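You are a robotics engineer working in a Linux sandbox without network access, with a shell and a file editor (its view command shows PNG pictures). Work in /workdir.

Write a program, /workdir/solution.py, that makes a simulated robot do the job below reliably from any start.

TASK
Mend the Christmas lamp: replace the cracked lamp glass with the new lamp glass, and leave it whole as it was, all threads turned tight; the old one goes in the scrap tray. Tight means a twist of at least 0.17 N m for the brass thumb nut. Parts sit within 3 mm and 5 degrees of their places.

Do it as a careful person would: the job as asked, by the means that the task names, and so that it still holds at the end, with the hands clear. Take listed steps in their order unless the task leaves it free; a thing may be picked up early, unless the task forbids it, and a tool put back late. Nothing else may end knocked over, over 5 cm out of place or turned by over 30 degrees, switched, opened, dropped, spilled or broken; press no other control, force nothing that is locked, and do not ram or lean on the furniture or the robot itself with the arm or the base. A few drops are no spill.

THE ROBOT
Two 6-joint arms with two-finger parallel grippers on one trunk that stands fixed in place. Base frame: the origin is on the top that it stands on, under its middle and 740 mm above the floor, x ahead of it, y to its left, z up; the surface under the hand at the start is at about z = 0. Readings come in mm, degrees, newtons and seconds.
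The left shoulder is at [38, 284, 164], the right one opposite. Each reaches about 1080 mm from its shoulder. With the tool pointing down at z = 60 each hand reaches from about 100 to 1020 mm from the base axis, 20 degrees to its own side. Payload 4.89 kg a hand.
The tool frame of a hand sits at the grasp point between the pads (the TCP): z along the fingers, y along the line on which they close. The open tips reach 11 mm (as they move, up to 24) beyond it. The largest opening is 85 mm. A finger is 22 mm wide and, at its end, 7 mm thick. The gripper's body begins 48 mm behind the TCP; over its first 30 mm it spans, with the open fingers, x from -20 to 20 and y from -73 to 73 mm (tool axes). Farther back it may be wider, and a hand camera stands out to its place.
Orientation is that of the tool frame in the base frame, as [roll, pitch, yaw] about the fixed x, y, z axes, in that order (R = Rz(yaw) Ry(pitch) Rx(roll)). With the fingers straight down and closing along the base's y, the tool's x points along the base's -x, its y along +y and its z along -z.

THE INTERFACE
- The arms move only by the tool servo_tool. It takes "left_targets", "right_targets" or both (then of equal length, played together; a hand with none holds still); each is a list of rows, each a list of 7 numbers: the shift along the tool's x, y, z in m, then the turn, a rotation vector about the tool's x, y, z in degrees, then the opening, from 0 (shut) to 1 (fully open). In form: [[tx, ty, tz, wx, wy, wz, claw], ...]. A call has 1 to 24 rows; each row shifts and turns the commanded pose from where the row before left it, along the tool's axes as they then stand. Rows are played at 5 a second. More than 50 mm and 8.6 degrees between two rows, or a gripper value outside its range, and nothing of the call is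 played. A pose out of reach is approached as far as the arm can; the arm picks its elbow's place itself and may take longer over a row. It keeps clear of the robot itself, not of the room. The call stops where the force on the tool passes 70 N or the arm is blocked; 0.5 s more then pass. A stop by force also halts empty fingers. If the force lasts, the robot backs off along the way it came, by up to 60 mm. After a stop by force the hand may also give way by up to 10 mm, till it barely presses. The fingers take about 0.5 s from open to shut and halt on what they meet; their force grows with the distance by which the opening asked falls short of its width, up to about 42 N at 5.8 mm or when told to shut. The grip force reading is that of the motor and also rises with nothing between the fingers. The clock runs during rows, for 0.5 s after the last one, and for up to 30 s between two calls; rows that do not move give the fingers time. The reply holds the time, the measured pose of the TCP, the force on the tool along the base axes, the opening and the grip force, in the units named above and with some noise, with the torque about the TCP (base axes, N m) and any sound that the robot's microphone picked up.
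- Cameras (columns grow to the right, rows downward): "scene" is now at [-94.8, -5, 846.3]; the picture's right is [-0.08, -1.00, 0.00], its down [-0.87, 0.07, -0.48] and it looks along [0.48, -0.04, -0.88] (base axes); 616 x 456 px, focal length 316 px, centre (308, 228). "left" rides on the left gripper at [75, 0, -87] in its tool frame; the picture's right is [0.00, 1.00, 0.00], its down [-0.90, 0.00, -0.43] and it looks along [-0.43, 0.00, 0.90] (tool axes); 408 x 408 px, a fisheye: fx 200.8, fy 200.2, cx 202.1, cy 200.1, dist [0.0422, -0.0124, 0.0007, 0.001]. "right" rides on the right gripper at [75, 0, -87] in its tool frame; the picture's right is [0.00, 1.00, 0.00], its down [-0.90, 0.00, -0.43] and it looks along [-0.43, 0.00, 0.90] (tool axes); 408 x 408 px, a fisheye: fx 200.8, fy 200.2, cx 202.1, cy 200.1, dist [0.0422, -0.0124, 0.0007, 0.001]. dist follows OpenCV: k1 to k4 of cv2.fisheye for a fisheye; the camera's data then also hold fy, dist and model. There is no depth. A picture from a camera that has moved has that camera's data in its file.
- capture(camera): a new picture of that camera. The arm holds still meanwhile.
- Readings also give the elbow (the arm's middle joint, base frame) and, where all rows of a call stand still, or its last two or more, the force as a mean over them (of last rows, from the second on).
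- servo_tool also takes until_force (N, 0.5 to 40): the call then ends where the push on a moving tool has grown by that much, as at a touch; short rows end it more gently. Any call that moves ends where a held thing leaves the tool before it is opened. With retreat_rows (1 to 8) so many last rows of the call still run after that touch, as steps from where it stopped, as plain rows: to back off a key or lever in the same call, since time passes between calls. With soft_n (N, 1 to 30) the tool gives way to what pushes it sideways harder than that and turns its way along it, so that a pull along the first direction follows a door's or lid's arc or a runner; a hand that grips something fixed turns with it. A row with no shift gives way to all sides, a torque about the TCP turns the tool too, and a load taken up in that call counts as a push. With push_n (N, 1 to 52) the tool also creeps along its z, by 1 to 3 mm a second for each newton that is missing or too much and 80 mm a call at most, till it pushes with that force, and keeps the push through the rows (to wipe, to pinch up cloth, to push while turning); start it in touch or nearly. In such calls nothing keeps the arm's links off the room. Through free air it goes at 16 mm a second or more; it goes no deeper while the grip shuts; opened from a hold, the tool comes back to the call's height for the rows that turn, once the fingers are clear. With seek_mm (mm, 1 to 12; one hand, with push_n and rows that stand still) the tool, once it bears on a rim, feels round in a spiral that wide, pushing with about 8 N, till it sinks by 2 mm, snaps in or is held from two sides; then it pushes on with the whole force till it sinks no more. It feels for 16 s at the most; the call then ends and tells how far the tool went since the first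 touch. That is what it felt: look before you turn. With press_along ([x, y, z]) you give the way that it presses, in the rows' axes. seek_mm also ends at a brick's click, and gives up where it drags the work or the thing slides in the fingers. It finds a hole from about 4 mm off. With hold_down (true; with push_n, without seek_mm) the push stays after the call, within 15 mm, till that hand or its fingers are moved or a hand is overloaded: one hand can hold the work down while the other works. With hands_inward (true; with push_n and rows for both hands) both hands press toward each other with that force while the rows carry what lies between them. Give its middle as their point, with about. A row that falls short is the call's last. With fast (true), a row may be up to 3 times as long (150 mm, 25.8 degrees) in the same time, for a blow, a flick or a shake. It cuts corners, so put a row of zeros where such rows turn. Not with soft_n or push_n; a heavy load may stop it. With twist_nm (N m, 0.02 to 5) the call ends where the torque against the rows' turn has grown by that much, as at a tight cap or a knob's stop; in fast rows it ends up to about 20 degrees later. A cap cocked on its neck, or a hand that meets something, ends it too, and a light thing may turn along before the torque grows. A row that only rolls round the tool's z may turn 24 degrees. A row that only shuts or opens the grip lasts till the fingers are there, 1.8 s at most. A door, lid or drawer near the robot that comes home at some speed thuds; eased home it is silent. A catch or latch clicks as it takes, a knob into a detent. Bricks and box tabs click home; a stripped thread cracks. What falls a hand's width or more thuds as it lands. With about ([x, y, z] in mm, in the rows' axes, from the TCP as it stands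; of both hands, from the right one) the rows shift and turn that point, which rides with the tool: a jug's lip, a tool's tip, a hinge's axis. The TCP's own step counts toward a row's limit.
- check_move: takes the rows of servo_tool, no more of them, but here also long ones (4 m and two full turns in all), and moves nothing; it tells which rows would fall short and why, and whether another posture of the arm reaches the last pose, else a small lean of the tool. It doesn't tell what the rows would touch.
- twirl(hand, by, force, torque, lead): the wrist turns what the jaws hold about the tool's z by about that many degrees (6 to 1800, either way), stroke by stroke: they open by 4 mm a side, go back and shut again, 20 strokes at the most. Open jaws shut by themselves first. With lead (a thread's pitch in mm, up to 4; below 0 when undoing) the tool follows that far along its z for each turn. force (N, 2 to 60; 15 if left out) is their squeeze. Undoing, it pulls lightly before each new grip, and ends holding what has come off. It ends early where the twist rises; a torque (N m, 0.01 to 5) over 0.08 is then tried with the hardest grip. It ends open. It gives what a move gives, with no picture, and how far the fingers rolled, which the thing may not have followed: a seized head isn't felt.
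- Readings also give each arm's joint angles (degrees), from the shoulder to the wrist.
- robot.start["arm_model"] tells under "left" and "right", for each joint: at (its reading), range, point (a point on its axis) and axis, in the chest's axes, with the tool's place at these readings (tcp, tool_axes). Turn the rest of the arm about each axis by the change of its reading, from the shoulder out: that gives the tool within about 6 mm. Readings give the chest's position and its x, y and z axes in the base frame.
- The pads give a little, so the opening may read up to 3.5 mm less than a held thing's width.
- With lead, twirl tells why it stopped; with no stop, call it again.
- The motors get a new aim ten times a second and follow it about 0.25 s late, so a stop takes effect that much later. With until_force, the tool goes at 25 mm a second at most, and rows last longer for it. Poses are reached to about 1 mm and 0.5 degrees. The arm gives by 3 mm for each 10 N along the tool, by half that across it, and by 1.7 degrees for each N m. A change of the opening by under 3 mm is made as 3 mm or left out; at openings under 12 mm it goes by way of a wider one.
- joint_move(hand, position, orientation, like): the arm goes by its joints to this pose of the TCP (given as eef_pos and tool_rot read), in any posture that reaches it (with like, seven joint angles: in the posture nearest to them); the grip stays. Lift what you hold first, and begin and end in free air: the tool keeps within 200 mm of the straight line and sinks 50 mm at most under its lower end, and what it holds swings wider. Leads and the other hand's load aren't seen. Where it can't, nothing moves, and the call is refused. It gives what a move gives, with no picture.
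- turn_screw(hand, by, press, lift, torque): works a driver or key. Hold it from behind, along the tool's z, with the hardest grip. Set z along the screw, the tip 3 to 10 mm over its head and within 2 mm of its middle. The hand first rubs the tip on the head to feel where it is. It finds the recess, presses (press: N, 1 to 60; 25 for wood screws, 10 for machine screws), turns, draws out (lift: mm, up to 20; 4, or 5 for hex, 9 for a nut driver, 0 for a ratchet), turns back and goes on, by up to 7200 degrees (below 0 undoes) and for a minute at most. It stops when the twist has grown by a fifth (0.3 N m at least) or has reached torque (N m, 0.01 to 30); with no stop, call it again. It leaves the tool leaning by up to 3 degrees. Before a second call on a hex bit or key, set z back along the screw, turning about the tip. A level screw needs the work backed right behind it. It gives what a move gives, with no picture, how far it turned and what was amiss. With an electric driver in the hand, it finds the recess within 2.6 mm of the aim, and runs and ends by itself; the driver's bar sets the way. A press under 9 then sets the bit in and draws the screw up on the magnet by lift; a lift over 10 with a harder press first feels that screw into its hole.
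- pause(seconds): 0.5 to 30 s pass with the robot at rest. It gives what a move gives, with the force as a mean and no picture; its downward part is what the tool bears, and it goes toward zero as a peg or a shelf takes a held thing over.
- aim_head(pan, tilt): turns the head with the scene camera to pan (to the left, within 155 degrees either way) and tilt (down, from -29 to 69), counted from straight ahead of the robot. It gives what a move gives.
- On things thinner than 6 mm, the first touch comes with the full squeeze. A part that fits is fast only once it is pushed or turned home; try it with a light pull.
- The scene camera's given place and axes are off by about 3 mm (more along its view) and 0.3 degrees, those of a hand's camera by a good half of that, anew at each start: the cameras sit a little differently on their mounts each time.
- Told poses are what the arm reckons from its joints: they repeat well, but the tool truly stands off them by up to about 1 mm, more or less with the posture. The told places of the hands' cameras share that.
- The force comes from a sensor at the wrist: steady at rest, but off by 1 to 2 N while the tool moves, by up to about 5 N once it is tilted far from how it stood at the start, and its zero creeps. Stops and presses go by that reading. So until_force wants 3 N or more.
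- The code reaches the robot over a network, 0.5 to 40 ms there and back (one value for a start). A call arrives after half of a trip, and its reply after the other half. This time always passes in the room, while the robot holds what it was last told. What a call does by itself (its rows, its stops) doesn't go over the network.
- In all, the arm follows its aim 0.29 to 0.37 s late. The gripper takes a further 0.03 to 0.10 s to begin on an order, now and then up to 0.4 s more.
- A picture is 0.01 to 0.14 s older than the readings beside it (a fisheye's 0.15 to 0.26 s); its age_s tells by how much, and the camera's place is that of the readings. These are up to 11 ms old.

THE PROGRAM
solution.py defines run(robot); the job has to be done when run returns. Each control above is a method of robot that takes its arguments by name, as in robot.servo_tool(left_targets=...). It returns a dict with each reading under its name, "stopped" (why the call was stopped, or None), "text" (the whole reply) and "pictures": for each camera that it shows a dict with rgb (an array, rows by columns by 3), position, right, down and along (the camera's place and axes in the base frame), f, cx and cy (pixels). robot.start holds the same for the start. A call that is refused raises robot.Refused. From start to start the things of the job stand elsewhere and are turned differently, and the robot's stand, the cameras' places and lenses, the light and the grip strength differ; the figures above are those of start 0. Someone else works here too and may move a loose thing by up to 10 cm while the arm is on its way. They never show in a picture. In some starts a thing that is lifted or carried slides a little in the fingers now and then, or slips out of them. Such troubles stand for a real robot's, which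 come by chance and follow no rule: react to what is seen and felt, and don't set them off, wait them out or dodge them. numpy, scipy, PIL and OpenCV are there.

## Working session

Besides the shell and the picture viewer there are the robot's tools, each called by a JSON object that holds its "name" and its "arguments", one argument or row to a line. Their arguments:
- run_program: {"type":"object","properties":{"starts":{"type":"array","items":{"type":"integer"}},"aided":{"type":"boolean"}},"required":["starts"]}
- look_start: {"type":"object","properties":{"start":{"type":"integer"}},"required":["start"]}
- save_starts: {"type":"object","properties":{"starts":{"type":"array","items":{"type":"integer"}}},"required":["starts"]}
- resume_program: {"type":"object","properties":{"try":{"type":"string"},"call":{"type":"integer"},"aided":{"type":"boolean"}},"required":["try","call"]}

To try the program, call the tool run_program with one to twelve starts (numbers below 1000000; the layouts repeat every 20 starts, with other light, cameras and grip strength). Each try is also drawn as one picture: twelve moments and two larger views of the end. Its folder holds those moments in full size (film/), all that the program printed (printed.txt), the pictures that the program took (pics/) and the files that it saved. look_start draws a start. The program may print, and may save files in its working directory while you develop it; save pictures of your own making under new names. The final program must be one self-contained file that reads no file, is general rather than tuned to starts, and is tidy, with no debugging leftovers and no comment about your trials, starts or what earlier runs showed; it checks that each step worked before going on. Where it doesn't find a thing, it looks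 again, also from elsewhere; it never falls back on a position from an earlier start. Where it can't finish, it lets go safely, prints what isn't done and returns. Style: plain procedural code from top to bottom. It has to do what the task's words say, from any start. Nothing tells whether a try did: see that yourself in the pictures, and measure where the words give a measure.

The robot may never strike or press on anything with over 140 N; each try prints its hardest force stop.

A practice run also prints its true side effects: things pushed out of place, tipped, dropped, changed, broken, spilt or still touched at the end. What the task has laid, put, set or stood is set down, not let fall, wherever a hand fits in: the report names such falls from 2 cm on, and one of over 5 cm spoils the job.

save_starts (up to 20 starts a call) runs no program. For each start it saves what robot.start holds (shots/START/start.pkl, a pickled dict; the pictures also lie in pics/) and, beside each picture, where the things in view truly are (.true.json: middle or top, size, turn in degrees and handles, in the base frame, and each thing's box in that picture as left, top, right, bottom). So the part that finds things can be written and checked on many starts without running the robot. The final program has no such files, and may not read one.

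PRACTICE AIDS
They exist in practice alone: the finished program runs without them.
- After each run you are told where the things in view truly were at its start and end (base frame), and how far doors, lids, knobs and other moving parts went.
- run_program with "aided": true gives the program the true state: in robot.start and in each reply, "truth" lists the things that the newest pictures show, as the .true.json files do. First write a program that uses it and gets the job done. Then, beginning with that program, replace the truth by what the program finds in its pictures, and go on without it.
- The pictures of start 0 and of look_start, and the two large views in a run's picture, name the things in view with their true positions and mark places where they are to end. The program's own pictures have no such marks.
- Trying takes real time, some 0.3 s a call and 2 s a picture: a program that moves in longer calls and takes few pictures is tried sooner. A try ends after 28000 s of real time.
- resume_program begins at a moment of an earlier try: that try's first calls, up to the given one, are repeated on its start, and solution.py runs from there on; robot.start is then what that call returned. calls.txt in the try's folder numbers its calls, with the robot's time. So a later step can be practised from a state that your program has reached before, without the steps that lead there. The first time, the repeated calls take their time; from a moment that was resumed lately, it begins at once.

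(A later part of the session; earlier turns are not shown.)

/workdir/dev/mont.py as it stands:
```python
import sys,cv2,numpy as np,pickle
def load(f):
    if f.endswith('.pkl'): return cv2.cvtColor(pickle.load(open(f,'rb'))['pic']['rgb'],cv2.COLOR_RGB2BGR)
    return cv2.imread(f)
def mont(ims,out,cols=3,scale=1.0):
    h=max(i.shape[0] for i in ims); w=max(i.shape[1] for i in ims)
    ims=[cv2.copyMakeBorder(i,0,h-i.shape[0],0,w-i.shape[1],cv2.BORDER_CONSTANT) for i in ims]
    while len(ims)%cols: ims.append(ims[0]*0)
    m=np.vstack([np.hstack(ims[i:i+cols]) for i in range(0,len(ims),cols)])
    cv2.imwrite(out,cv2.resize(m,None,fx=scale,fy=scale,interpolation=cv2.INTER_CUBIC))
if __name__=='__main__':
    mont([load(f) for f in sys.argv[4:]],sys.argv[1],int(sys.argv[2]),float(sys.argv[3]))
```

```bash
cd /workdir && cat dev/core.py
```

```text
"""Mends the Christmas lamp: nuts and roof off, cracked glass into the tray, new glass in, roof and nuts back on.

Lengths are in mm and angles in degrees. A frame is a pair (origin, axes) in the robot's base frame;
a thing's origin is the middle of its underside, and the lamp's x axis runs through its two posts.
"""
import cv2
import numpy as np
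from scipy.ndimage import map_coordinates
from scipy.spatial.transform import Rotation


# ---------------------------------------------------------------- geometry

UP = np.array([0.0, 0.0, 1.0])
FINGERS_DOWN = np.diag([-1.0, 1.0, -1.0])
RAYS = np.array([(np.cos(a), np.sin(a)) for a in np.radians(np.arange(0, 360, 7.5))])


def rotation(x=0.0, y=0.0, z=0.0):
    return Rotation.from_rotvec([x, y, z], degrees=True).as_matrix()


def yaw_of(axes):
    return np.degrees(np.arctan2(-axes[0, 1], axes[1, 1]))


def tilt_of(axes):
    return np.degrees(np.arccos(min(abs(axes[2, 2]), 1.0)))


def wrapped(angle, period=360):
    return (angle + period / 2) % period - period / 2


def placed(frame, points):
    return frame[0] + np.asarray(points, float) @ frame[1].T


def joined(frame, inner):
    return placed(frame, inner[0]), frame[1] @ inner[1]


def inverse(frame):
    return -frame[0] @ frame[1], frame[1].T


def nudged(frame, change):
    return joined(frame, (change[:3], rotation(*change[3:6])))


def raised(frame, height):
    return frame[0] + height * UP, frame[1]


def apart(a, b):
    return np.linalg.norm((a[0] - b[0])[:2])


def square(reach, step):
    ticks = np.arange(-(reach // step), reach // step + 1) * step
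    return np.array([(x, y, 0) for x in ticks for y in ticks], float)


def solid(discs, low, high, edges=''):
    """An upright prism over the hull of some discs (x, y, radius); edges names those that show well in pictures."""
    discs = np.array(discs, float)
    reach = discs[:, :2] @ RAYS.T + discs[:, 2:]
    outer = discs[reach.argmax(0)]
    corners = (outer[:, :2] + outer[:, 2:] * RAYS)[[*range(len(RAYS)), 0]]
    along = np.r_[0, np.cumsum(np.linalg.norm(np.diff(corners, axis=0), axis=1))]
    steps = np.linspace(0, along[-1], int(np.clip(along[-1] / 2.5, 16, 90)), endpoint=False)
    rim = np.c_[np.interp(steps, along, corners[:, 0]), np.interp(steps, along, corners[:, 1])]
    outward = (np.roll(rim, -1, 0) - np.roll(rim, 1, 0))[:, ::-1] * [1, -1]
    outward /= np.linalg.norm(outward, axis=1, keepdims=True)
    return dict(reach=reach.max(0), rim=rim, outward=outward, low=low, high=high, edges=edges)


def rod(x, radius, low, high, edges=''):
    return solid([(x, 0, radius)], low, high, edges)


def slab(length, width, corner, low, high, edges=''):
    discs = [(i * (length / 2 - corner), j * (width / 2 - corner), corner) for i in (-1, 1) for j in (-1, 1)]
    return solid(discs, low, high, edges)


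def shifted(shape, x, z):
    return [dict(s, reach=s['reach'] + x * RAYS[:, 0], rim=s['rim'] + [x, 0], low=s['low'] + z, high=s['high'] + z)
            for s in shape]


def band(s, offset, heights, count):
    """Points round a solid, so far outside its rim."""
    pick = np.linspace(0, len(s['rim']), count, endpoint=False).astype(int)
    return np.vstack([np.c_[s['rim'][pick] + offset * s['outward'][pick], np.full(count, z)] for z in heights])


def outside(s, points):
    """How far points lie outside a solid, seen from above."""
    return (points[..., :2] @ RAYS.T - s['reach']).max(-1)


# ---------------------------------------------------------------- the things and their measures

BOARD_TOP = 9.0
POSTS = (-50, 50)
THREAD_TURNS = 6      # of 1 mm each
TIGHT = 0.26          # N m; well over the 0.17 asked, for the wrist's reading is noisy

NUT = [rod(0, 12.4, 4, 14, 'far side'), rod(0, 2.75, 15, 15, 'top')]
ROOF = [solid([(-49.4, 0, 16), (0, 0, 32.7), (49.4, 0, 16)], 2, 4.8, 'far foot'), rod(0, 22, 5, 15),
        rod(0, 10.5, 24, 37.4, 'far')]
GLASS = [rod(0, 28, 0, 85, 'top foot side'), rod(0, 25, 85, 85, 'top')]
FOOT = [slab(146.4, 97.2, 20, 2, 10.5, 'far foot'), slab(134, 84, 12, 10, 22),
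        rod(0, 23.5, 22, 27, 'far foot'), rod(0, 14, 27, 69)]
FOOT += [s for x in POSTS for s in (rod(x, 3, 22, 104), rod(x, 7.5, 104, 107, 'top'), rod(x, 3, 107, 122, 'far'))]
TRAY = [slab(130, 130, 10, 0, 20, 'top')]
BOARD = [slab(660, 320, 2, -9, 0)]

# tint, on, off: the colour that marks a kind of thing, and points that should and should not show it.
# grasp: the TCP's height over a part's underside; width, wide, tight: the opening on it, round it and asked to hold it.
KINDS = {
    'nut': dict(shape=NUT, tint='brass', on=band(NUT[0], -4, [13], 12), off=band(NUT[0], 9, [9], 12), step=4, period=0,
                grasp=28, width=24.5, wide=38, tight=17),
    'roof': dict(shape=ROOF, tint='green', on=band(ROOF[0], -6, [5], 24), off=band(ROOF[0], 8, [3], 24), step=7, period=180,
                 grasp=46, width=22, wide=42, tight=14),
    'glass': dict(shape=GLASS, tint='red', on=band(GLASS[0], -2, [10, 45, 85], 10), off=band(GLASS[0], 12, [0, 85], 10),
                  step=7, period=0, grasp=81, width=56, wide=85, tight=51),
    'lamp': dict(shape=FOOT, tint='green', on=band(FOOT[0], -10, [15], 24), off=band(FOOT[0], 11, [8], 24), step=9, period=180),
    'tray': dict(shape=TRAY, tint='edge', on=band(TRAY[0], -3, [18], 32), off=band(TRAY[0], 16, [10], 32), step=6, period=90),
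    'board': dict(shape=BOARD, tint='grey', on=band(BOARD[0], -22, [0], 30), off=band(BOARD[0], 14, [0], 30), step=14, period=180),
}
# The parts' places on the lamp: along its x, and over its underside.
SEATS = {'first nut': (POSTS[0], 112), 'second nut': (POSTS[1], 112), 'roof': (0, 107),
         'cracked glass': (0, 22), 'new glass': (0, 22)}
SIDE = {'right': 1, 'left': -1}

robot = None
now = {}          # the latest readings
claw = {}         # hand: the opening asked of it
mount = {}        # hand: how its camera really sits, against where it is said to
where = {}        # thing: its frame when last seen or set down
fitted = set()    # the parts that are on the lamp
held = {}         # hand: (part, the part's frame in the tool's)


class Unfinished(Exception):
    """A step cannot be done."""


class Dropped(Exception):
    """The part has left the fingers."""


def kind_of(name):
    return KINDS[name.split()[-1]]


def seat_of(name):
    x, z = SEATS[name]
    return joined(where['lamp'], (np.array([x, 0.0, z]), np.eye(3)))


def shape_of(name):
    """A thing's solids; the lamp's take in the parts that are on it."""
    shape = list(kind_of(name)['shape'])
    for part in sorted(fitted) if name == 'lamp' else ():
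        solids = shifted(kind_of(part)['shape'], *SEATS[part])
        shape += [dict(s, edges='') for s in solids] if 'glass' in part else solids
    return shape


def standing(but=()):
    """The things that stand about by themselves."""
    in_hand = [name for name, _ in held.values()]
    return [name for name in where if name not in ('board', *fitted, *in_hand, *but)]


# ---------------------------------------------------------------- pictures

def project(view, points, shift=np.zeros(6)):
    eye, axes = nudged(view['frame'], shift)
    x, y, z = np.moveaxis((points - eye) @ axes, -1, 0)
    if view.get('model') == 'fisheye':
        off = np.maximum(np.hypot(x, y), 1e-9)
        angle = np.arctan2(off, z)
        scale = angle * np.polyval([*view['dist'][::-1], 1], angle ** 2) / off
    else:
        scale = 1 / np.maximum(z, 1)
    return np.stack([view['cx'] + view['f'] * scale * x, view['cy'] + view.get('fy', view['f']) * scale * y], -1) - 0.5


def sample(image, pixels):
    return map_coordinates(image, pixels.reshape(-1, 2).T[::-1], order=1).reshape(pixels.shape[:-1])


def masked(view, bodies):
    """The view without what some convex bodies, each given by points, cover."""
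    clear = view['clear'].copy()
    for points in bodies:
        cv2.fillConvexPoly(clear, cv2.convexHull(np.round(project(view, points)).astype(np.int32)), 0)
    return dict(view, clear=clear)


def bodies_of(shape, frame):
    return [placed(frame, band(s, 1.5, [s['low'], s['high']], 16)) for s in shape]


def gripper_boxes(opening):
    """The corners of the fingers, their links and the palm, in the tool's frame."""
    half, tip = opening / 2, np.interp(opening, [0, 40, 60, 85], [25, 23, 20, 12])
    boxes = ((12, half, half + 9, -15, tip), (10, half + 5, half + 18, -20, tip - 12),
             (15, half + 2, half + 35, -50, -22), (22, 0, 45, -80, -48))
    return np.array([[(i * x, side * y, z) for i in (-1, 1) for y in (inner, outer) for z in (back, front)]
                     for x, inner, outer, back, front in boxes for side in (-1, 1)])


def prepare(picture, hand=None):
    """A view: a picture with its camera's frame, its usable pixels and its colours, balanced on the board's grey."""
    axes = Rotation.from_matrix(np.array([picture['right'], picture['down'], picture['along']]).T).as_matrix()
    rgb = cv2.GaussianBlur(picture['rgb'].astype(np.float32), (0, 0), 0.6)
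    view = dict(picture, frame=(np.array(picture['position'], float), axes), clear=np.ones(rgb.shape[:2], np.float32))
    if hand:
        rows, columns = np.indices(rgb.shape[:2])
        view['clear'][np.hypot(columns - view['cx'], rows - view['cy']) > 212] = 0
        view['frame'] = nudged(view['frame'], mount[hand])
        view = masked(view, placed(tool_of(hand), gripper_boxes(now[hand + '_opening'])))
    board = where.get('board', (np.array([330, 0, BOARD_TOP]), rotation(z=90)))
    ground = project(view, placed(board, square(300, 15) * [1, 0.45, 0]))
    colours = np.stack([sample(rgb[..., k], ground) for k in range(3)], 1)[sample(view['clear'], ground) > 0.9]
    greys = colours[np.ptp(colours, axis=1) < 0.3 * colours.max(1)]
    r, g, b = np.moveaxis(rgb / (np.median(greys, axis=0) if len(greys) > 20 else rgb.mean()), -1, 0)
    light, warm, yellow = (r + g + b) / 3, (r - g) / (r + g + 0.15), (g - b) / (g + b + 0.15)
    coloured = 12 * np.hypot(warm, yellow)
    tints = dict(green=(-warm - 0.03) / 0.08, red=(warm - 0.1 - 0.5 * np.maximum(yellow, 0)) / 0.1,
                 brass=np.minimum(yellow - 0.17, warm + 0.03) / 0.12, grey=(1.4 - light) / 0.2 - coloured,
                 edge=cv2.morphologyEx(light, cv2.MORPH_GRADIENT, np.ones((3, 3))) / 0.25 - 0.2 - coloured)
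    view.update({name: np.clip(tint, 0, 1) for name, tint in tints.items()})
    view['layers'] = 0.7 * light, 1.2 * (r - g), 1.2 * (g - b)
    return view


def share(view, tint, points):
    """How much of a tint each set of points shows; hidden points count against it once they are many."""
    pixels = project(view, points)
    clear = sample(view['clear'], pixels)
    return (sample(view[tint], pixels) * clear).sum(-1) / np.maximum(clear.sum(-1), 0.6 * clear.shape[-1])


def match(view, kind, points, yaws):
    """For each yaw and point, how well the colours fit a thing of that kind standing there."""
    return np.array([share(view, kind['tint'], points[:, None] + kind['on'] @ rotation(z=yaw).T)
                     - share(view, kind['tint'], points[:, None] + kind['off'] @ rotation(z=yaw).T) for yaw in yaws])


def scan(view, kind, points):
    """The frames, near some of the points, at which the colours fit a kind of thing; the best comes first."""
    yaws = np.arange(0, kind['period'] or 1, 10)
    scores = match(view, kind, points, yaws)
    best, found = scores.max(0), []
    while len(found) < 5 and best.max() > 0.35:
        k = best.argmax()
        best[np.linalg.norm(points - points[k], axis=1) < 5 * kind['step']] = 0
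        near = points[k] + square(kind['step'], kind['step'] / 4)
        turns = yaws[scores[:, k].argmax()] + np.arange(-6, 7, 2 if kind['period'] else 99)
        fine = match(view, kind, near, turns)
        weight = np.exp((fine - fine.max()) / 0.02)
        weight /= weight.sum()
        found.append((fine.max(), (weight.sum(0) @ near, rotation(z=weight.sum(1) @ turns))))
    return [frame for score, frame in sorted(found, key=lambda f: -f[0]) if score > 0.55]


def contour(shape, eye):
    """The points of a shape's edges that an eye above it sees, with their tangents."""
    points, tangents = [], []
    for s in shape:
        rim, flat = s['rim'], np.zeros(len(s['rim']))
        facing = ((eye[:2] - rim) * s['outward']).sum(1)
        for edge, keep, z in (('top', flat == 0, s['high']), ('far', facing <= 0, s['high']), ('foot', facing > 0, s['low'])):
            if edge in s['edges']:
                points.append(np.c_[rim, flat + z][keep])
                tangents.append(np.c_[-s['outward'][:, 1], s['outward'][:, 0], flat][keep])
        heights = np.arange(s['low'] + 2, s['high'] - 1, 4.0)
        for k in np.nonzero(facing * np.roll(facing, 1) < 0)[0] if 'side' in s['edges'] else ():
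            graze = rim[k] + facing[k] / (facing[k] - facing[k - 1]) * (rim[k - 1] - rim[k])
            points.append(np.c_[np.tile(graze, (len(heights), 1)), heights])
            tangents.append(np.tile(np.sign(facing[k]) * UP, (len(heights), 1)))
    points, tangents = np.vstack(points), np.vstack(tangents)
    seen = np.ones(len(points), bool)
    for s in shape:
        for z in np.linspace(s['low'], s['high'], 2 + int((s['high'] - s['low']) / 6)):
            way = (z - points[:, 2:]) / (eye[2] - points[:, 2:])
            seen &= (way[:, 0] < 0.002) | (outside(s, points + way * (eye - points)) > -0.4)
    return points[seen], tangents[seen]


def find_edges(view, shape, frame, shift, span):
    """Looks across a shape's edges, within span pixels: their points, normals, the pixels found and their weights."""
    points, tangents = contour(shape, placed(inverse(frame), nudged(view['frame'], shift)[0]))
    pixels = project(view, placed(frame, points), shift)
    clear = sample(view['clear'], pixels) > 0.9
    points, tangents, pixels = points[clear], tangents[clear], pixels[clear]
    way = project(view, placed(frame, points + 0.1 * tangents), shift) - pixels
    normals = way[:, ::-1] * [-1, 1] / np.linalg.norm(way, axis=1, keepdims=True)
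    steps = np.arange(-span - 1.25, span + 1.26, 0.25)
    profile = np.array([sample(layer, pixels[:, None] + steps[:, None] * normals[:, None]) for layer in view['layers']])
    slope = np.linalg.norm(profile[..., 8:] - profile[..., :-8], axis=0)
    steps, inner = steps[5:-5], slope[:, 1:-1]
    peaks = inner * (inner >= slope[:, :-2]) * (inner > slope[:, 2:])
    best = (peaks * np.exp(-0.5 * (steps / span) ** 2)).argmax(1)
    weights = np.clip((peaks[np.arange(len(points)), best] - 0.03) / 0.12, 0, 1)
    return points, normals, pixels + steps[best, None] * normals, weights


def edge_misses(views, found, frame, change):
    return np.concatenate([((project(view, placed(nudged(frame, change), points), change[6:]) - pixels) * normals).sum(1)
                           for view, (points, normals, pixels, _) in zip(views, found)])


def fit(views, shape, frame, spread):
    """Moves a shape onto the edges in some views.
< truncated lines 323-512 >
...down([*point[:2], safe_height(hand) + extra], yaw)
    travel(hand, (placed(tool, [-75, 0, 0]), tool[1]))
    view = look(hand)
    if hand in held:
        name, hold = held[hand]
        view = masked(view, bodies_of(shape_of(name), joined(tool_of(hand), hold)))
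    return view


def ground_near(point, reach, step):
    """Places near a point, on the board or just off it, but not behind it, where the leaflet shows pictures of the parts."""
    points = np.array([*point[:2], BOARD_TOP]) + square(reach, step)
    across = placed(inverse(where['board']), points)[:, 1] * np.sign(where['board'][1][0, 1])
    return points[(across < 160) & (outside(BOARD[0], placed(inverse(where['board']), points)) < 110)]


def spread_of(name, lifted=0.3, tilted=0):
    return [5, 5, lifted, tilted, tilted, 5 if kind_of(name)['period'] else 0]


def spot(view, name, reach):
    """Looks for a thing within reach of its last place, and notes where it is; returns whether it was found."""
    kind, last = kind_of(name), where[name]
    twins = [other for other in standing([name]) if kind_of(other) is kind]
    tries = [(last, spread_of(name))]
    if name in SEATS and apart(last, seat_of(name)) < 25 and name not in fitted:
        tries += [(raised(seat_of(name), lift), spread_of(name, 3, 3)) for lift in (0, 6, 14)]
    for stage in ('as it was', 'elsewhere'):
        for frame, spread in tries:
            frame, quality, _ = fit([view], shape_of(name), frame, spread)
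            colour = share(view, kind['tint'], placed(frame, kind['on']))
            if quality > 0.55 and colour > 0.5 and all(apart(frame, where[twin]) > 15 for twin in twins):
                turn = wrapped(yaw_of(frame[1]) - yaw_of(last[1]), kind['period']) if kind['period'] else 0
                where[name] = frame[0], frame[1] @ rotation(z=yaw_of(last[1]) + turn - yaw_of(frame[1]))
                return True
        if stage == 'as it was':
            frames = scan(view, kind, ground_near(last[0], reach, kind['step']))
            tries = [(frame, spread_of(name)) for frame in sorted(frames, key=lambda f: apart(f, last))]
    return False


def find(hand, name, yaw):
    """Finds a thing from above, or else from higher up and other sides; returns the view that shows it."""
    for turn, extra, reach in ((0, 0, 130), (0, 0, 130), (90, 60, 200), (-90, 60, 200), (180, 130, 400), (0, 130, 400)):
        last = where[name]
        middle = middle_yaw(hand, last[0])
        view = look_down_on(hand, last[0], middle + np.clip(wrapped(yaw + turn - middle), -150, 150), extra)
        if spot(view, name, reach):
            if apart(where[name], last) > 25 or extra:
                view = look_down_on(hand, where[name][0], yaw)
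                if not spot(view, name, 40):
                    continue
            return view
    raise Unfinished('the %s cannot be found' % name)


def survey():
    """Finds the board and what stands on it, roughly, with the head's camera."""
    picture = robot.start['pictures']['scene']
    for tilt in (60, 68, 50, None):
        for name in ('board', 'lamp', 'tray', 'new glass'):
            if name not in where and (name == 'board' or 'board' in where):
                step = kind_of(name)['step']
                points = (np.array([350, 0, BOARD_TOP]) + square(220, step) if name == 'board'
                          else ground_near(where['board'][0], 360, step))
                frames = scan(prepare(picture), kind_of(name), points)
                where.update({name: frames[0]} if frames else {})
        if len(where) == 4:
            break
        if tilt is None:
            raise Unfinished('the lamp, the tray and the new glass cannot all be found')
        park('right')
        park('left')
        now.update(robot.aim_head(pan=0, tilt=tilt))
        now.update(robot.pause(seconds=0.5))
        picture = robot.capture(camera='scene')['pictures']['scene']
    point, axes = where['lamp']
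    where['lamp'] = point, rotation(z=90 + wrapped(yaw_of(axes) - 90, 180))
    fitted.update(('first nut', 'second nut', 'roof', 'cracked glass'))


def calibrate(hand):
    """Learns how a hand's camera sits from views of the whole lamp from four sides."""
    for _ in range(3):
        first = -90 * SIDE[hand] + wrapped(yaw_of(where['lamp'][1]), 90)
        views = [find(hand, 'lamp', first)]
        for turn, extra in ((90, 0), (180, 40), (270, 0)):
            point, yaw = where['lamp'][0], first + turn * SIDE[hand]
            if extra:
                views.append(look_down_on(hand, point, yaw, extra))
            else:
                travel(hand, pointing_down([*point[:2], safe_height(hand)], yaw))
                views.append(look(hand))
        frame, quality, shift = fit(views, shape_of('lamp'), where['lamp'], [5, 5, 0.2, 0, 0, 3, 2, 2, 2, 0.2, 0.2, 0.2])
        if quality > 0.6:
            where['lamp'], mount[hand] = frame, shift
            return
    raise Unfinished('the lamp does not look as it should')


def see_hold(hand):
    """Measures how the part sits in the fingers; returns how far it has slid, or infinity if it cannot be made out."""
    name, hold = held[hand]
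    view, tool = look(hand), tool_of(hand)
    spread = [3, 3, 0] if 'nut' in name else spread_of(name, 3, 2)
    frame, quality, _ = fit([view], shape_of(name), joined(tool, hold), spread)
    if quality < 0.55:
        return np.inf
    held[hand] = name, joined(inverse(tool), frame)
    return np.linalg.norm(held[hand][1][0] - hold[0])


# ---------------------------------------------------------------- taking and setting down

def take(hand, name):
    """Finds a part and grips it, until it is seen between the fingers."""
    kind = kind_of(name)
    if name in fitted:
        fitted.remove(name)
        where[name] = seat_of(name)
    for _ in range(8):
        claw[hand] = kind['wide']
        above = find(hand, name, yaw_of(grasp_pose(hand, name)[1]))
        for other in standing([name, 'lamp']):
            spot(above, other, 110)
        tool = grasp_pose(hand, name)
        travel(hand, raised(tool, 35))
        frame, quality, _ = fit([above, look(hand)], shape_of(name), where[name], spread_of(name, 2))
        if quality < 0.55:
            continue
        if abs(frame[0][2] - where[name][0][2]) < 2:
            frame = raised(frame, where[name][0][2] - frame[0][2])
        where[name] = frame
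        tool = frame[0] + kind['grasp'] * frame[1][:, 2], tool[1]
        come_over(hand, tool, 15)
        if lower(hand, tool, 0, 4, 6) < 2:
            grip(hand, kind['tight'])
            if holds(hand, name):
                held[hand] = name, joined(inverse(tool_of(hand)), frame)
                if see_hold(hand) < 3:
                    return
                del held[hand]
            grip(hand, kind['wide'])
    raise Unfinished('the %s cannot be gripped' % name)


def let_go(hand):
    name, hold = held.pop(hand)
    point, axes = joined(tool_of(hand), hold)
    where[name] = point, rotation(z=yaw_of(axes))
    grip(hand, kind_of(name)['wide'])
    rise(hand, 35)


def free_place(hand):
    """A place on the board, near the hand, with room for the part in it and for the hand."""
    name, hold = held[hand]
    kind, axes = kind_of(name), rotation(z=yaw_of(where['lamp'][1]))
    footprint = np.vstack([band(kind['shape'][0], 0, [0], 16), np.zeros(3)])
    best, choice = -np.inf, None
    for point in placed(where['board'], square(300, 20) * [1, 0.5, 0]):
        inside = -outside(BOARD[0], placed(inverse(where['board']), placed((point, axes), footprint))).max()
        room = min(clearance(placed((point, axes), footprint)), 2 * inside, 55)
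        merit = room - 0.1 * apart((point, axes), where['lamp']) + 0.2 * min(np.linalg.norm(from_base(hand, point)) - 380, 0)
        if merit > best:
            best, choice = merit, (np.array([*point[:2], BOARD_TOP]), axes)
    return choice


def set_down(hand, place, but=()):
    """Sets the part down, unless it meets something too early; returns whether it did."""
    tool = release_pose(hand, place, but)
    travel(hand, raised(tool, 22))
    unsure = see_hold(hand) > 1
    tool = joined(place, inverse(held[hand][1])) if kind_of(held[hand][0])['period'] else tool
    if lower(hand, tool, 10, 2) > (14 if unsure else 5):
        return False
    name = held[hand][0]
    let_go(hand)
    where[name] = np.array([*where[name][0][:2], place[0][2]]), where[name][1]
    return True


def put_aside(hand):
    """Sets the part down on a free place of the board."""
    place = free_place(hand)
    view = look_down_on(hand, place[0], yaw_of(release_pose(hand, place)[1]))
    for other in standing(['lamp']):
        spot(view, other, 110)
    return set_down(hand, free_place(hand))


def put_in_tray(hand):
    name = held[hand][0]
    find(hand, 'tray', yaw_of(tool_of(hand)[1]))
    if not set_down(hand, raised(where['tray'], 4), ['tray']):
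        return False
    find(hand, name, yaw_of(tool_of(hand)[1]))
    return apart(where[name], where['tray']) < 35


def put_on_lamp(hand):
    """Brings the part onto its seat, feeling round for it where it does not go down at once."""
    name = held[hand][0]
    lift = THREAD_TURNS if 'nut' in name else 0
    gap = {'nut': 8, 'roof': 19, 'glass': 12}[name.split()[-1]]
    yaw = yaw_of(release_pose(hand, seat_of(name))[1])
    if 'nut' in name:
        yaw = yaw_of(where['lamp'][1]) + 90
    find(hand, 'lamp', yaw)
    place = raised(seat_of(name), lift)
    place = place[0], rotation(z=yaw - yaw_of(held[hand][1][1].T)) if not kind_of(name)['period'] else place[1]
    travel(hand, raised(joined(place, inverse(held[hand][1])), safe_height(hand) - place[0][2] - kind_of(name)['grasp']))
    if see_hold(hand) > (0.7 if 'nut' in name else 8):
        put_aside(hand)
        return False
    tool = joined(place, inverse(held[hand][1]))
    tool = pointing_down(place[0] - placed((0 * UP, pointing_down(UP, yaw_of(tool[1]))[1]), held[hand][1][0]), yaw_of(tool[1]))
    for dx, dy in [(0, 0)] + [tuple(r * RAYS[k]) for r in (1, 2) for k in range(0, 48, 8)]:
        aim = tool[0] + [dx, dy, 0], tool[1]
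        come_over(hand, aim, gap)
        if lower(hand, aim, 3, 1 if 'nut' in name else 1.5) < 1.5:
            break
    else:
        raise Unfinished('the %s does not go onto its seat' % name)
    if 'nut' in name:
        del held[hand]
    else:
        let_go(hand)
    fitted.add(name)
    return True


def transfer(hand, name, put):
    """Takes a part and puts it somewhere; takes it anew whenever it slips out or did not get there."""
    for _ in range(8):
        try:
            if hand not in held:
                take(hand, name)
            if put(hand):
                return
        except Dropped:
            print('The %s slipped out of the fingers; taking it again.' % name)
    raise Unfinished('the %s cannot be put in its place' % name)


# ---------------------------------------------------------------- the nuts

WRIST_END = 165
NUT_FREE, NUT_LIGHT = 33, 21    # openings: just clear of a nut, and holding it lightly


def twist_of(hand):
    return now[hand + '_wrist_torque'][2]


def wind_back(hand, wrist, height):
    """Turns the open fingers round the nut to a wrist angle, and brings them to a height."""
    claw[hand] = NUT_FREE
    roll(hand, wrist - wrist_of(hand), np.clip(tool_of(hand)[0][2] - height, -1.5, 1.5))


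def unscrew(hand, name):
    """Turns a nut off its post, and ends holding it."""
    claw[hand] = NUT_FREE
    find(hand, 'lamp', yaw_of(where['lamp'][1]) - 90)
    point = seat_of(name)[0] + KINDS['nut']['grasp'] * UP
    tool = pointing_down(point, middle_yaw(hand, point) - SIDE[hand] * (WRIST_END - 3))
    travel(hand, raised(tool, 45))
    come_over(hand, tool, 14)
    if lower(hand, tool, 0, 4, 6) > 2:
        raise Unfinished('the fingers do not get round the %s' % name)
    grip(hand, 0)
    if not holds(hand, name):
        raise Unfinished('the %s is not between the fingers' % name)
    turned = wrist_of(hand)
    roll(hand, -30, step=5)
    turned -= wrist_of(hand)
    for _ in range(12):
        claw[hand] = NUT_LIGHT
        angle = wrist_of(hand) + WRIST_END
        roll(hand, -angle, -angle / 360)
        turned += angle
        if turned > 360 * THREAD_TURNS + 90:
            grip(hand, KINDS['nut']['tight'])
            if not rise(hand, 7, 1.5, until_force=3):
                break
        wind_back(hand, WRIST_END, point[2] + min(turned / 360, THREAD_TURNS))
    else:
        raise Unfinished('the %s does not come off' % name)
    fitted.remove(name)
    where[name] = raised(seat_of(name), THREAD_TURNS)
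    if holds(hand, name):
        held[hand] = name, (KINDS['nut']['grasp'] * UP, FINGERS_DOWN)


def screw_tight(hand, name):
    """Runs a nut down from the start of its thread, and tightens it by the wrist's torque."""
    home = seat_of(name)[0][2] + KINDS['nut']['grasp']
    turned = 0.0
    for _ in range(16):
        claw[hand] = NUT_LIGHT
        start = wrist_of(hand)
        quick = np.clip(360 * THREAD_TURNS - 80 - turned, 0, WRIST_END - start)
        snug = quick > 5 and roll(hand, quick, quick / 360, twist_nm=0.12)
        rest = WRIST_END - wrist_of(hand)
        if not snug and rest > 20:
            snug = roll(hand, rest, rest / 360, step=6, twist_nm=0.1)
        turned += wrist_of(hand) - start
        height = home + max(THREAD_TURNS - turned / 360, 0)
        if snug:
            wind_back(hand, min(wrist_of(hand), 90) - 10, height)
            slack = twist_of(hand)
            grip(hand, 0)
            twists = []
            while len(twists) < 16 and not (len(twists) > 1 and min(twists[-2:]) > TIGHT - 0.03 and twists[-1] > TIGHT):
                servo(hand, [[0, 0, 0, 0, 0, 2.5]])
                twists.append(twist_of(hand) - slack)
            if twists[-1] > TIGHT:
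                grip(hand, KINDS['nut']['wide'])
                rise(hand, 45)
                return
        wind_back(hand, -WRIST_END, height)
    raise Unfinished('the %s does not get tight' % name)


# ---------------------------------------------------------------- the job

def mend():
    survey()
    park('right')
    calibrate('left')
    park('left')
    calibrate('right')
    for nut in ('first nut', 'second nut'):
        unscrew('right', nut)
        transfer('right', nut, put_aside)
    transfer('right', 'roof', put_aside)
    transfer('right', 'cracked glass', put_in_tray)
    park('right')
    transfer('left', 'new glass', put_on_lamp)
    park('left')
    transfer('right', 'roof', put_on_lamp)
    for nut in ('first nut', 'second nut'):
        transfer('right', nut, put_on_lamp)
        screw_tight('right', nut)
    find('right', 'lamp', 0)
    park('right')


def run(the_robot):
    global robot
    robot = the_robot
    now.update(robot.start)
    for hand in SIDE:
        claw[hand], mount[hand] = 85, np.zeros(6)
    try:
        mend()
    except (Unfinished, robot.Refused) as trouble:
        print('Not done:', trouble)
```

```bash
cd /workdir && cat dev/shim.py dev/build.sh dev/show.py; ls runs/012_start2; cat runs/012_start2/log.txt | cut -c1-220 | tail -80
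```

```text
# ================= development logging =================
import pickle as _pk, sys as _sys, time as _time
_log = open('log.txt', 'w'); _n = [0]; _depth = [0]; _truth = [[]]
np.set_printoptions(precision=1, suppress=True, linewidth=200)
def _say(*a): print('%5.0f' % now.get('clock', 0), '  ' * _depth[0], *a, file=_log, flush=True)
_NAMES = {'new glass': 'new lamp glass', 'cracked glass': 'cracked lamp glass', 'roof': 'lamp roof', 'lamp': 'lamp foot', 'tray': 'scrap tray', 'first nut': 'brass thumb nut', 'second nut': 'brass thumb nut'}
def _err(name, frame):
    ts = [t for t in _truth[0] if t['name'] == _NAMES.get(name) and 'centre' in t]
    if not ts: return ''
    t = min(ts, key=lambda t: np.linalg.norm(np.array(t['centre'][:2]) - frame[0][:2]))
    h = t['size'][2] / 2; c = frame[0] + h * frame[1][:, 2]
    return 'err %s yaw %.1f ttilt %s' % (c - t['centre'], wrapped(yaw_of(frame[1]) - t['yaw'], kind_of(name)['period']) if kind_of(name)['period'] else 0, t['tilt'])
class _Spy:
    def __init__(s, r): s.r = r; s.start = r.start; s.Refused = r.Refused
    def __getattr__(s, k):
        f = getattr(s.r, k)
        def g(**kw):
            r = f(**kw)
            if k == 'capture':
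                h = kw['camera']; _truth[0] = r.get('truth') or []
                fr = _sys._getframe(1); st = []
                while fr and len(st) < 12:
                    if fr.f_code.co_name not in ('g', 'w', 'look', 'look_down_on'): st.append(fr.f_code.co_name)
                    fr = fr.f_back
                _pk.dump({'pic': dict(r['pictures'][h]), 'truth': _truth[0], 'hand': h, 'r': {a: b for a, b in now.items() if a not in ('pictures', 'truth', 'arm_model')},
                          'state': dict(mount=mount, where=where, fitted=fitted, held=held, claw=claw)}, open('%03d_%s_%s.pkl' % (_n[0], st[1], st[0]), 'wb'))
                _say('pic %03d' % _n[0], h); _n[0] += 1
            else:
                x = [l for l in r['text'].split('\n') if l and not l.startswith(('left', 'right', 'chest', 'head', 'clock', 'truth')) and 'as much as was asked' not in l and 'torque grew' not in l]
                if x: _say('TEXT', x, r['left_eef_pos'], r['right_eef_pos'])
            return r
        return g
def _wrap(fn, show=None, enter=False):
    f = globals()[fn]
    def w(*a, **k):
        if enter: _say('>', fn, *[x for x in a if isinstance(x, str)]); _depth[0] += 1
        try: r = f(*a, **k)
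        except Exception as e:
            if enter: _say('!', fn, repr(e))
            raise
        finally:
            if enter: _depth[0] -= 1
        if show:
            s = show(r, *a, **k)
            if s: _say(fn, s)
        return r
    globals()[fn] = w
_q = []
_wrap('fit', lambda r, *a, **k: _q.append(round(float(r[1]), 2)))
def _qs():
    s = list(_q); _q.clear(); return s
_wrap('spot', lambda r, view, name, *a, **k: '%s %s %s yaw %.1f tilt %.1f q%s %s' % (name, r, where[name][0], yaw_of(where[name][1]), tilt_of(where[name][1]), _qs(), _err(name, where[name])))
_wrap('see_hold', lambda r, hand: '%.2f hold %s tilt %.1f q%s %s' % (r, held[hand][1][0], tilt_of(held[hand][1][1]), _qs(), _err(held[hand][0], joined(tool_of(hand), held[hand][1]))))
_wrap('lower', lambda r, hand, goal, *a, **k: 'over %.1f off %s at %s F %s T %s' % (r, (tool_of(hand)[0] - goal[0])[:2], tool_of(hand)[0], now[hand + '_force'], now[hand + '_wrist_torque']))
_wrap('calibrate', lambda r, hand: 'mount %s %s lamp %s q%s %s' % (mount[hand][:3], (mount[hand][3:] * 100).round(), where['lamp'][0], _qs(), _err('lamp', where['lamp'])), True)
_wrap('twist_of', lambda r, hand: '%.2f' % r)
_wrap('wind_back', lambda r, hand, *a: '%s F %s' % (tool_of(hand)[0], now[hand + '_force']))
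for _f in ('take', 'put_aside', 'put_in_tray', 'put_on_lamp', 'unscrew', 'screw_tight', 'transfer', 'survey'): _wrap(_f, None, True)
_run = run
def run(r):
    _run(_Spy(r)); _say('END cpu %.0f' % _time.process_time())
cd /workdir; cat dev/core.py dev/shim.py $1 > solution.py; python3 -c "import runpy; runpy.run_path('solution.py')"; rm -f log.txt
import sys,glob,pickle,cv2,numpy as np
sys.path.insert(0,'dev')
from mont import mont
# show.py out cols scale x0 y0 x1 y1 globs...
out,cols,scale=sys.argv[1],int(sys.argv[2]),float(sys.argv[3]); x0,y0,x1,y1=map(int,sys.argv[4:8]); ims=[]
for g in sys.argv[8:]:
    for f in sorted(glob.glob(g)):
        im=cv2.cvtColor(pickle.load(open(f,'rb'))['pic']['rgb'],cv2.COLOR_RGB2BGR)[y0:y1,x0:x1]
        im=cv2.resize(im,None,fx=scale,fy=scale,interpolation=cv2.INTER_CUBIC)
        cv2.putText(im,f.split('start')[-1][:-4],(3,14),0,.5,(255,0,255),1); ims.append(im)
mont(ims,out,cols,1)
000_calibrate_find.pkl
001_mend_calibrate.pkl
002_mend_calibrate.pkl
003_mend_calibrate.pkl
004_calibrate_find.pkl
005_mend_calibrate.pkl
006_mend_calibrate.pkl
007_mend_calibrate.pkl
008_unscrew_find.pkl
009_transfer_put_aside.pkl
010_set_down_see_hold.pkl
011_unscrew_find.pkl
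012_transfer_put_aside.pkl
013_set_down_see_hold.pkl
014_take_find.pkl
015_transfer_take.pkl
016_take_see_hold.pkl
017_transfer_put_aside.pkl
018_set_down_see_hold.pkl
019_take_find.pkl
020_take_find.pkl
021_take_find.pkl
022_take_find.pkl
023_take_find.pkl
024_take_find.pkl
calls.txt
film
film.png
log.txt
pics
printed.txt
solution.py
   28    spot lamp True [263.6  30.1   7.9] yaw 90.0 tilt 0.0 q[0.78] err [-1.4  0.1 -1.1] yaw 0.0 ttilt 0
   32    pic 005 right
   36    pic 006 right
   40    pic 007 right
   40  calibrate mount [ 1.1 -0.3 -1.9] [-14.  11.   2.] lamp [265.   31.    7.9] q[0.89] err [ 0.   1.  -1.1] yaw 0.1 ttilt 0
   40  > unscrew right first nut
   46    pic 008 right
   46    spot lamp True [264.9  30.8   7.9] yaw 90.2 tilt 0.0 q[0.87] err [-0.1  0.8 -1.1] yaw 0.2 ttilt 0
   57    lower over -0.1 off [-0.5  0.1] at [264.6 -19.1 147.8] F [0.4, -0.2, 1.0] T [0.01, 0.06, 0.01]
   70    wind_back [265.  -19.4 149.1] F [0.2, 0.1, 0.9]
   77    wind_back [265.1 -19.4 149.3] F [0.7, 0.1, 0.4]
   86    wind_back [265.3 -19.1 153.3] F [0.3, 0.1, 0.4]
   95    wind_back [265.4 -19.1 152.6] F [0.5, 0.4, 0.8]
  102    wind_back [265.5 -19.  152.1] F [0.0, 0.8, 0.9]
  110    wind_back [265.2 -19.3 153.7] F [0.0, 0.5, -0.1]
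  117  > transfer right first nut
  117    > put_aside right
  120      pic 009 right
  120      spot tray True [ 326.7 -189.     9. ] yaw 0.2 tilt 0.0 q[0.42, 0.86] err [1.7 1.  0. ] yaw 0.2 ttilt 0
  120      spot new glass True [279.2 181.    8.9] yaw -6.0 tilt 0.0 q[0.69] err [-0.8  1.  -0.6] yaw 0.0 ttilt 0
  123      pic 010 right
  123      see_hold 0.16 hold [-0.1 -0.1 28. ] tilt 0.0 q[0.96] err [ 0.8  0.7 -0.2] yaw 0.0 ttilt 0
  127      lower over -0.5 off [ 0.5 -0.2] at [380.6  31.4  36.5] F [0.3, 0.5, 0.6] T [-0.07, 0.04, 0.03]
  129  > unscrew right second nut
  136    pic 011 right
  136    spot lamp True [264.8  30.8   7.8] yaw 89.9 tilt 0.0 q[0.86] err [-0.2  0.8 -1.2] yaw -0.1 ttilt 0
  145    lower over -0.3 off [-0.1  0. ] at [264.8  80.8 147.5] F [0.4, 0.2, 0.8] T [-0.02, 0.05, 0.0]
  157    wind_back [264.9  80.7 149.1] F [0.2, 0.6, 0.9]
  165    wind_back [265.   81.  149.9] F [0.2, -0.2, 0.6]
  174    wind_back [264.7  80.9 152.2] F [0.0, 0.5, 0.2]
  181    wind_back [265.1  80.6 152.5] F [0.5, -0.2, 0.0]
  190    wind_back [264.7  80.7 152. ] F [0.3, -0.2, 0.3]
  198    wind_back [264.5  80.7 152.8] F [0.7, 0.1, 0.5]
  204  > transfer right second nut
  204    > put_aside right
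  208      pic 012 right
  208      spot tray True [ 323.2 -189.3    9. ] yaw 0.6 tilt 0.0 q[0.66] err [-1.8  0.7 -0. ] yaw 0.6 ttilt 0
  208      spot new glass True [278.9 181.2   8.8] yaw -6.0 tilt 0.0 q[0.71] err [-1.1  1.2 -0.7] yaw 0.0 ttilt 0
  208      spot first nut True [379.8  31.3   9. ] yaw -164.8 tilt 0.0 q[1.0] err [-0.2  0.3 -0.5] yaw 0.0 ttilt 0
  212      pic 013 right
  212      see_hold 1.08 hold [-1.1 -0.1 28. ] tilt 0.0 q[0.96] err [-1.2  0.9 -2. ] yaw 0.0 ttilt 0
  215      lower over -1.9 off [ 1.1 -0.6] at [381.4 111.   35.1] F [0.7, 0.1, 0.6] T [-0.02, 0.07, 0.0]
  217  > transfer right roof
  217    > take right roof
  222      pic 014 right
  222      spot roof True [264.6  30.7 115. ] yaw 90.1 tilt 0.0 q[0.72] err [-0.4  0.7 -1.5] yaw 0.1 ttilt 0
  222      spot tray True [ 325.9 -189.3    9. ] yaw -0.0 tilt 0.0 q[0.89] err [ 0.9  0.7 -0. ] yaw -0.0 ttilt 0
  222      spot new glass True [279.3 181.5   8.5] yaw -6.0 tilt 0.0 q[0.88] err [-0.7  1.5 -1. ] yaw 0.0 ttilt 0
  222      spot first nut True [379.4  32.    9. ] yaw -164.8 tilt 0.0 q[1.0] err [-0.6  1.  -0.5] yaw 0.0 ttilt 0
  222      spot second nut True [380.4 111.4   9. ] yaw -165.0 tilt 0.0 q[1.0] err [-0.6  1.4 -0.5] yaw 0.0 ttilt 0
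  223      pic 015 right
  229      lower over -0.2 off [ 0.2 -0. ] at [264.9  30.6 160.8] F [0.6, 0.3, 0.5] T [-0.06, 0.08, 0.01]
  232      pic 016 right
  232      see_hold 0.50 hold [ 0.2  0.1 45.8] tilt 0.6 q[0.83, 0.94] err [ 0.3  0.4 -1.3] yaw 0.0 ttilt 0
  232    > put_aside right
  235      pic 017 right
  235      spot tray True [ 326.1 -187.8    8.9] yaw 0.4 tilt 0.0 q[0.87] 
  235      spot new glass True [279.9 181.1   8.5] yaw -6.0 tilt 0.0 q[0.91] err [-0.1  1.1 -1. ] yaw 0.0 ttilt 0
  235      spot first nut False [379.4  32.    9. ] yaw -164.8 tilt 0.0 q[0.94, 1.0] err [-0.6  1.  -0.5] yaw 0.0 ttilt 0
  235      spot second nut True [381.6 112.2   9. ] yaw -165.0 tilt 0.0 q[0.97] err [ 0.6  2.2 -0.5] yaw 0.0 ttilt 0
  239      pic 018 right
  239      see_hold 0.67 hold [ 0.1 -0.4 46.1] tilt 0.9 q[0.95] err [-0.   1.5 -1.3] yaw -0.0 ttilt 1
  242      lower over -1.0 off [0.6 0.5] at [380.5 251.8  54.1] F [0.1, 0.6, 0.8] T [-0.04, -0.02, 0.01]
  244  > transfer right cracked glass
  244    > take right cracked glass
  248      pic 019 right
  248      spot cracked glass False [264.8  30.8  29.8] yaw 89.9 tilt 0.0 q[0.98, 0.99, 0.99, 0.54] err [-0.2  0.8 -1.7] yaw 0.0 ttilt 0
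  250      pic 020 right
  250      spot cracked glass False [264.8  30.8  29.8] yaw 89.9 tilt 0.0 q[0.97, 0.99, 0.99, 0.55] err [-0.2  0.8 -1.7] yaw 0.0 ttilt 0
  253      pic 021 right
  253      spot cracked glass False [264.8  30.8  29.8] yaw 89.9 tilt 0.0 q[0.98, 1.0, 1.0, 0.94, 0.8] err [-0.2  0.8 -1.7] yaw 0.0 ttilt 0
  258      pic 022 right
  258      spot cracked glass False [264.8  30.8  29.8] yaw 89.9 tilt 0.0 q[1.0, 1.0, 1.0, 0.98, 0.74] err [-0.2  0.8 -1.7] yaw 0.0 ttilt 0
  262      pic 023 right
  262      spot cracked glass False [264.8  30.8  29.8] yaw 89.9 tilt 0.0 q[1.0, 1.0, 1.0, 0.98, 0.73] err [-0.2  0.8 -1.7] yaw 0.0 ttilt 0
  268      pic 024 right
  268      spot cracked glass False [264.8  30.8  29.8] yaw 89.9 tilt 0.0 q[1.0, 1.0, 0.98, 0.95, 0.73] err [-0.2  0.8 -1.7] yaw 0.0 ttilt 0
  268      ! take Unfinished('the cracked glass cannot be found')
  268    ! transfer Unfinished('the cracked glass cannot be found')
  268  END cpu 5
```

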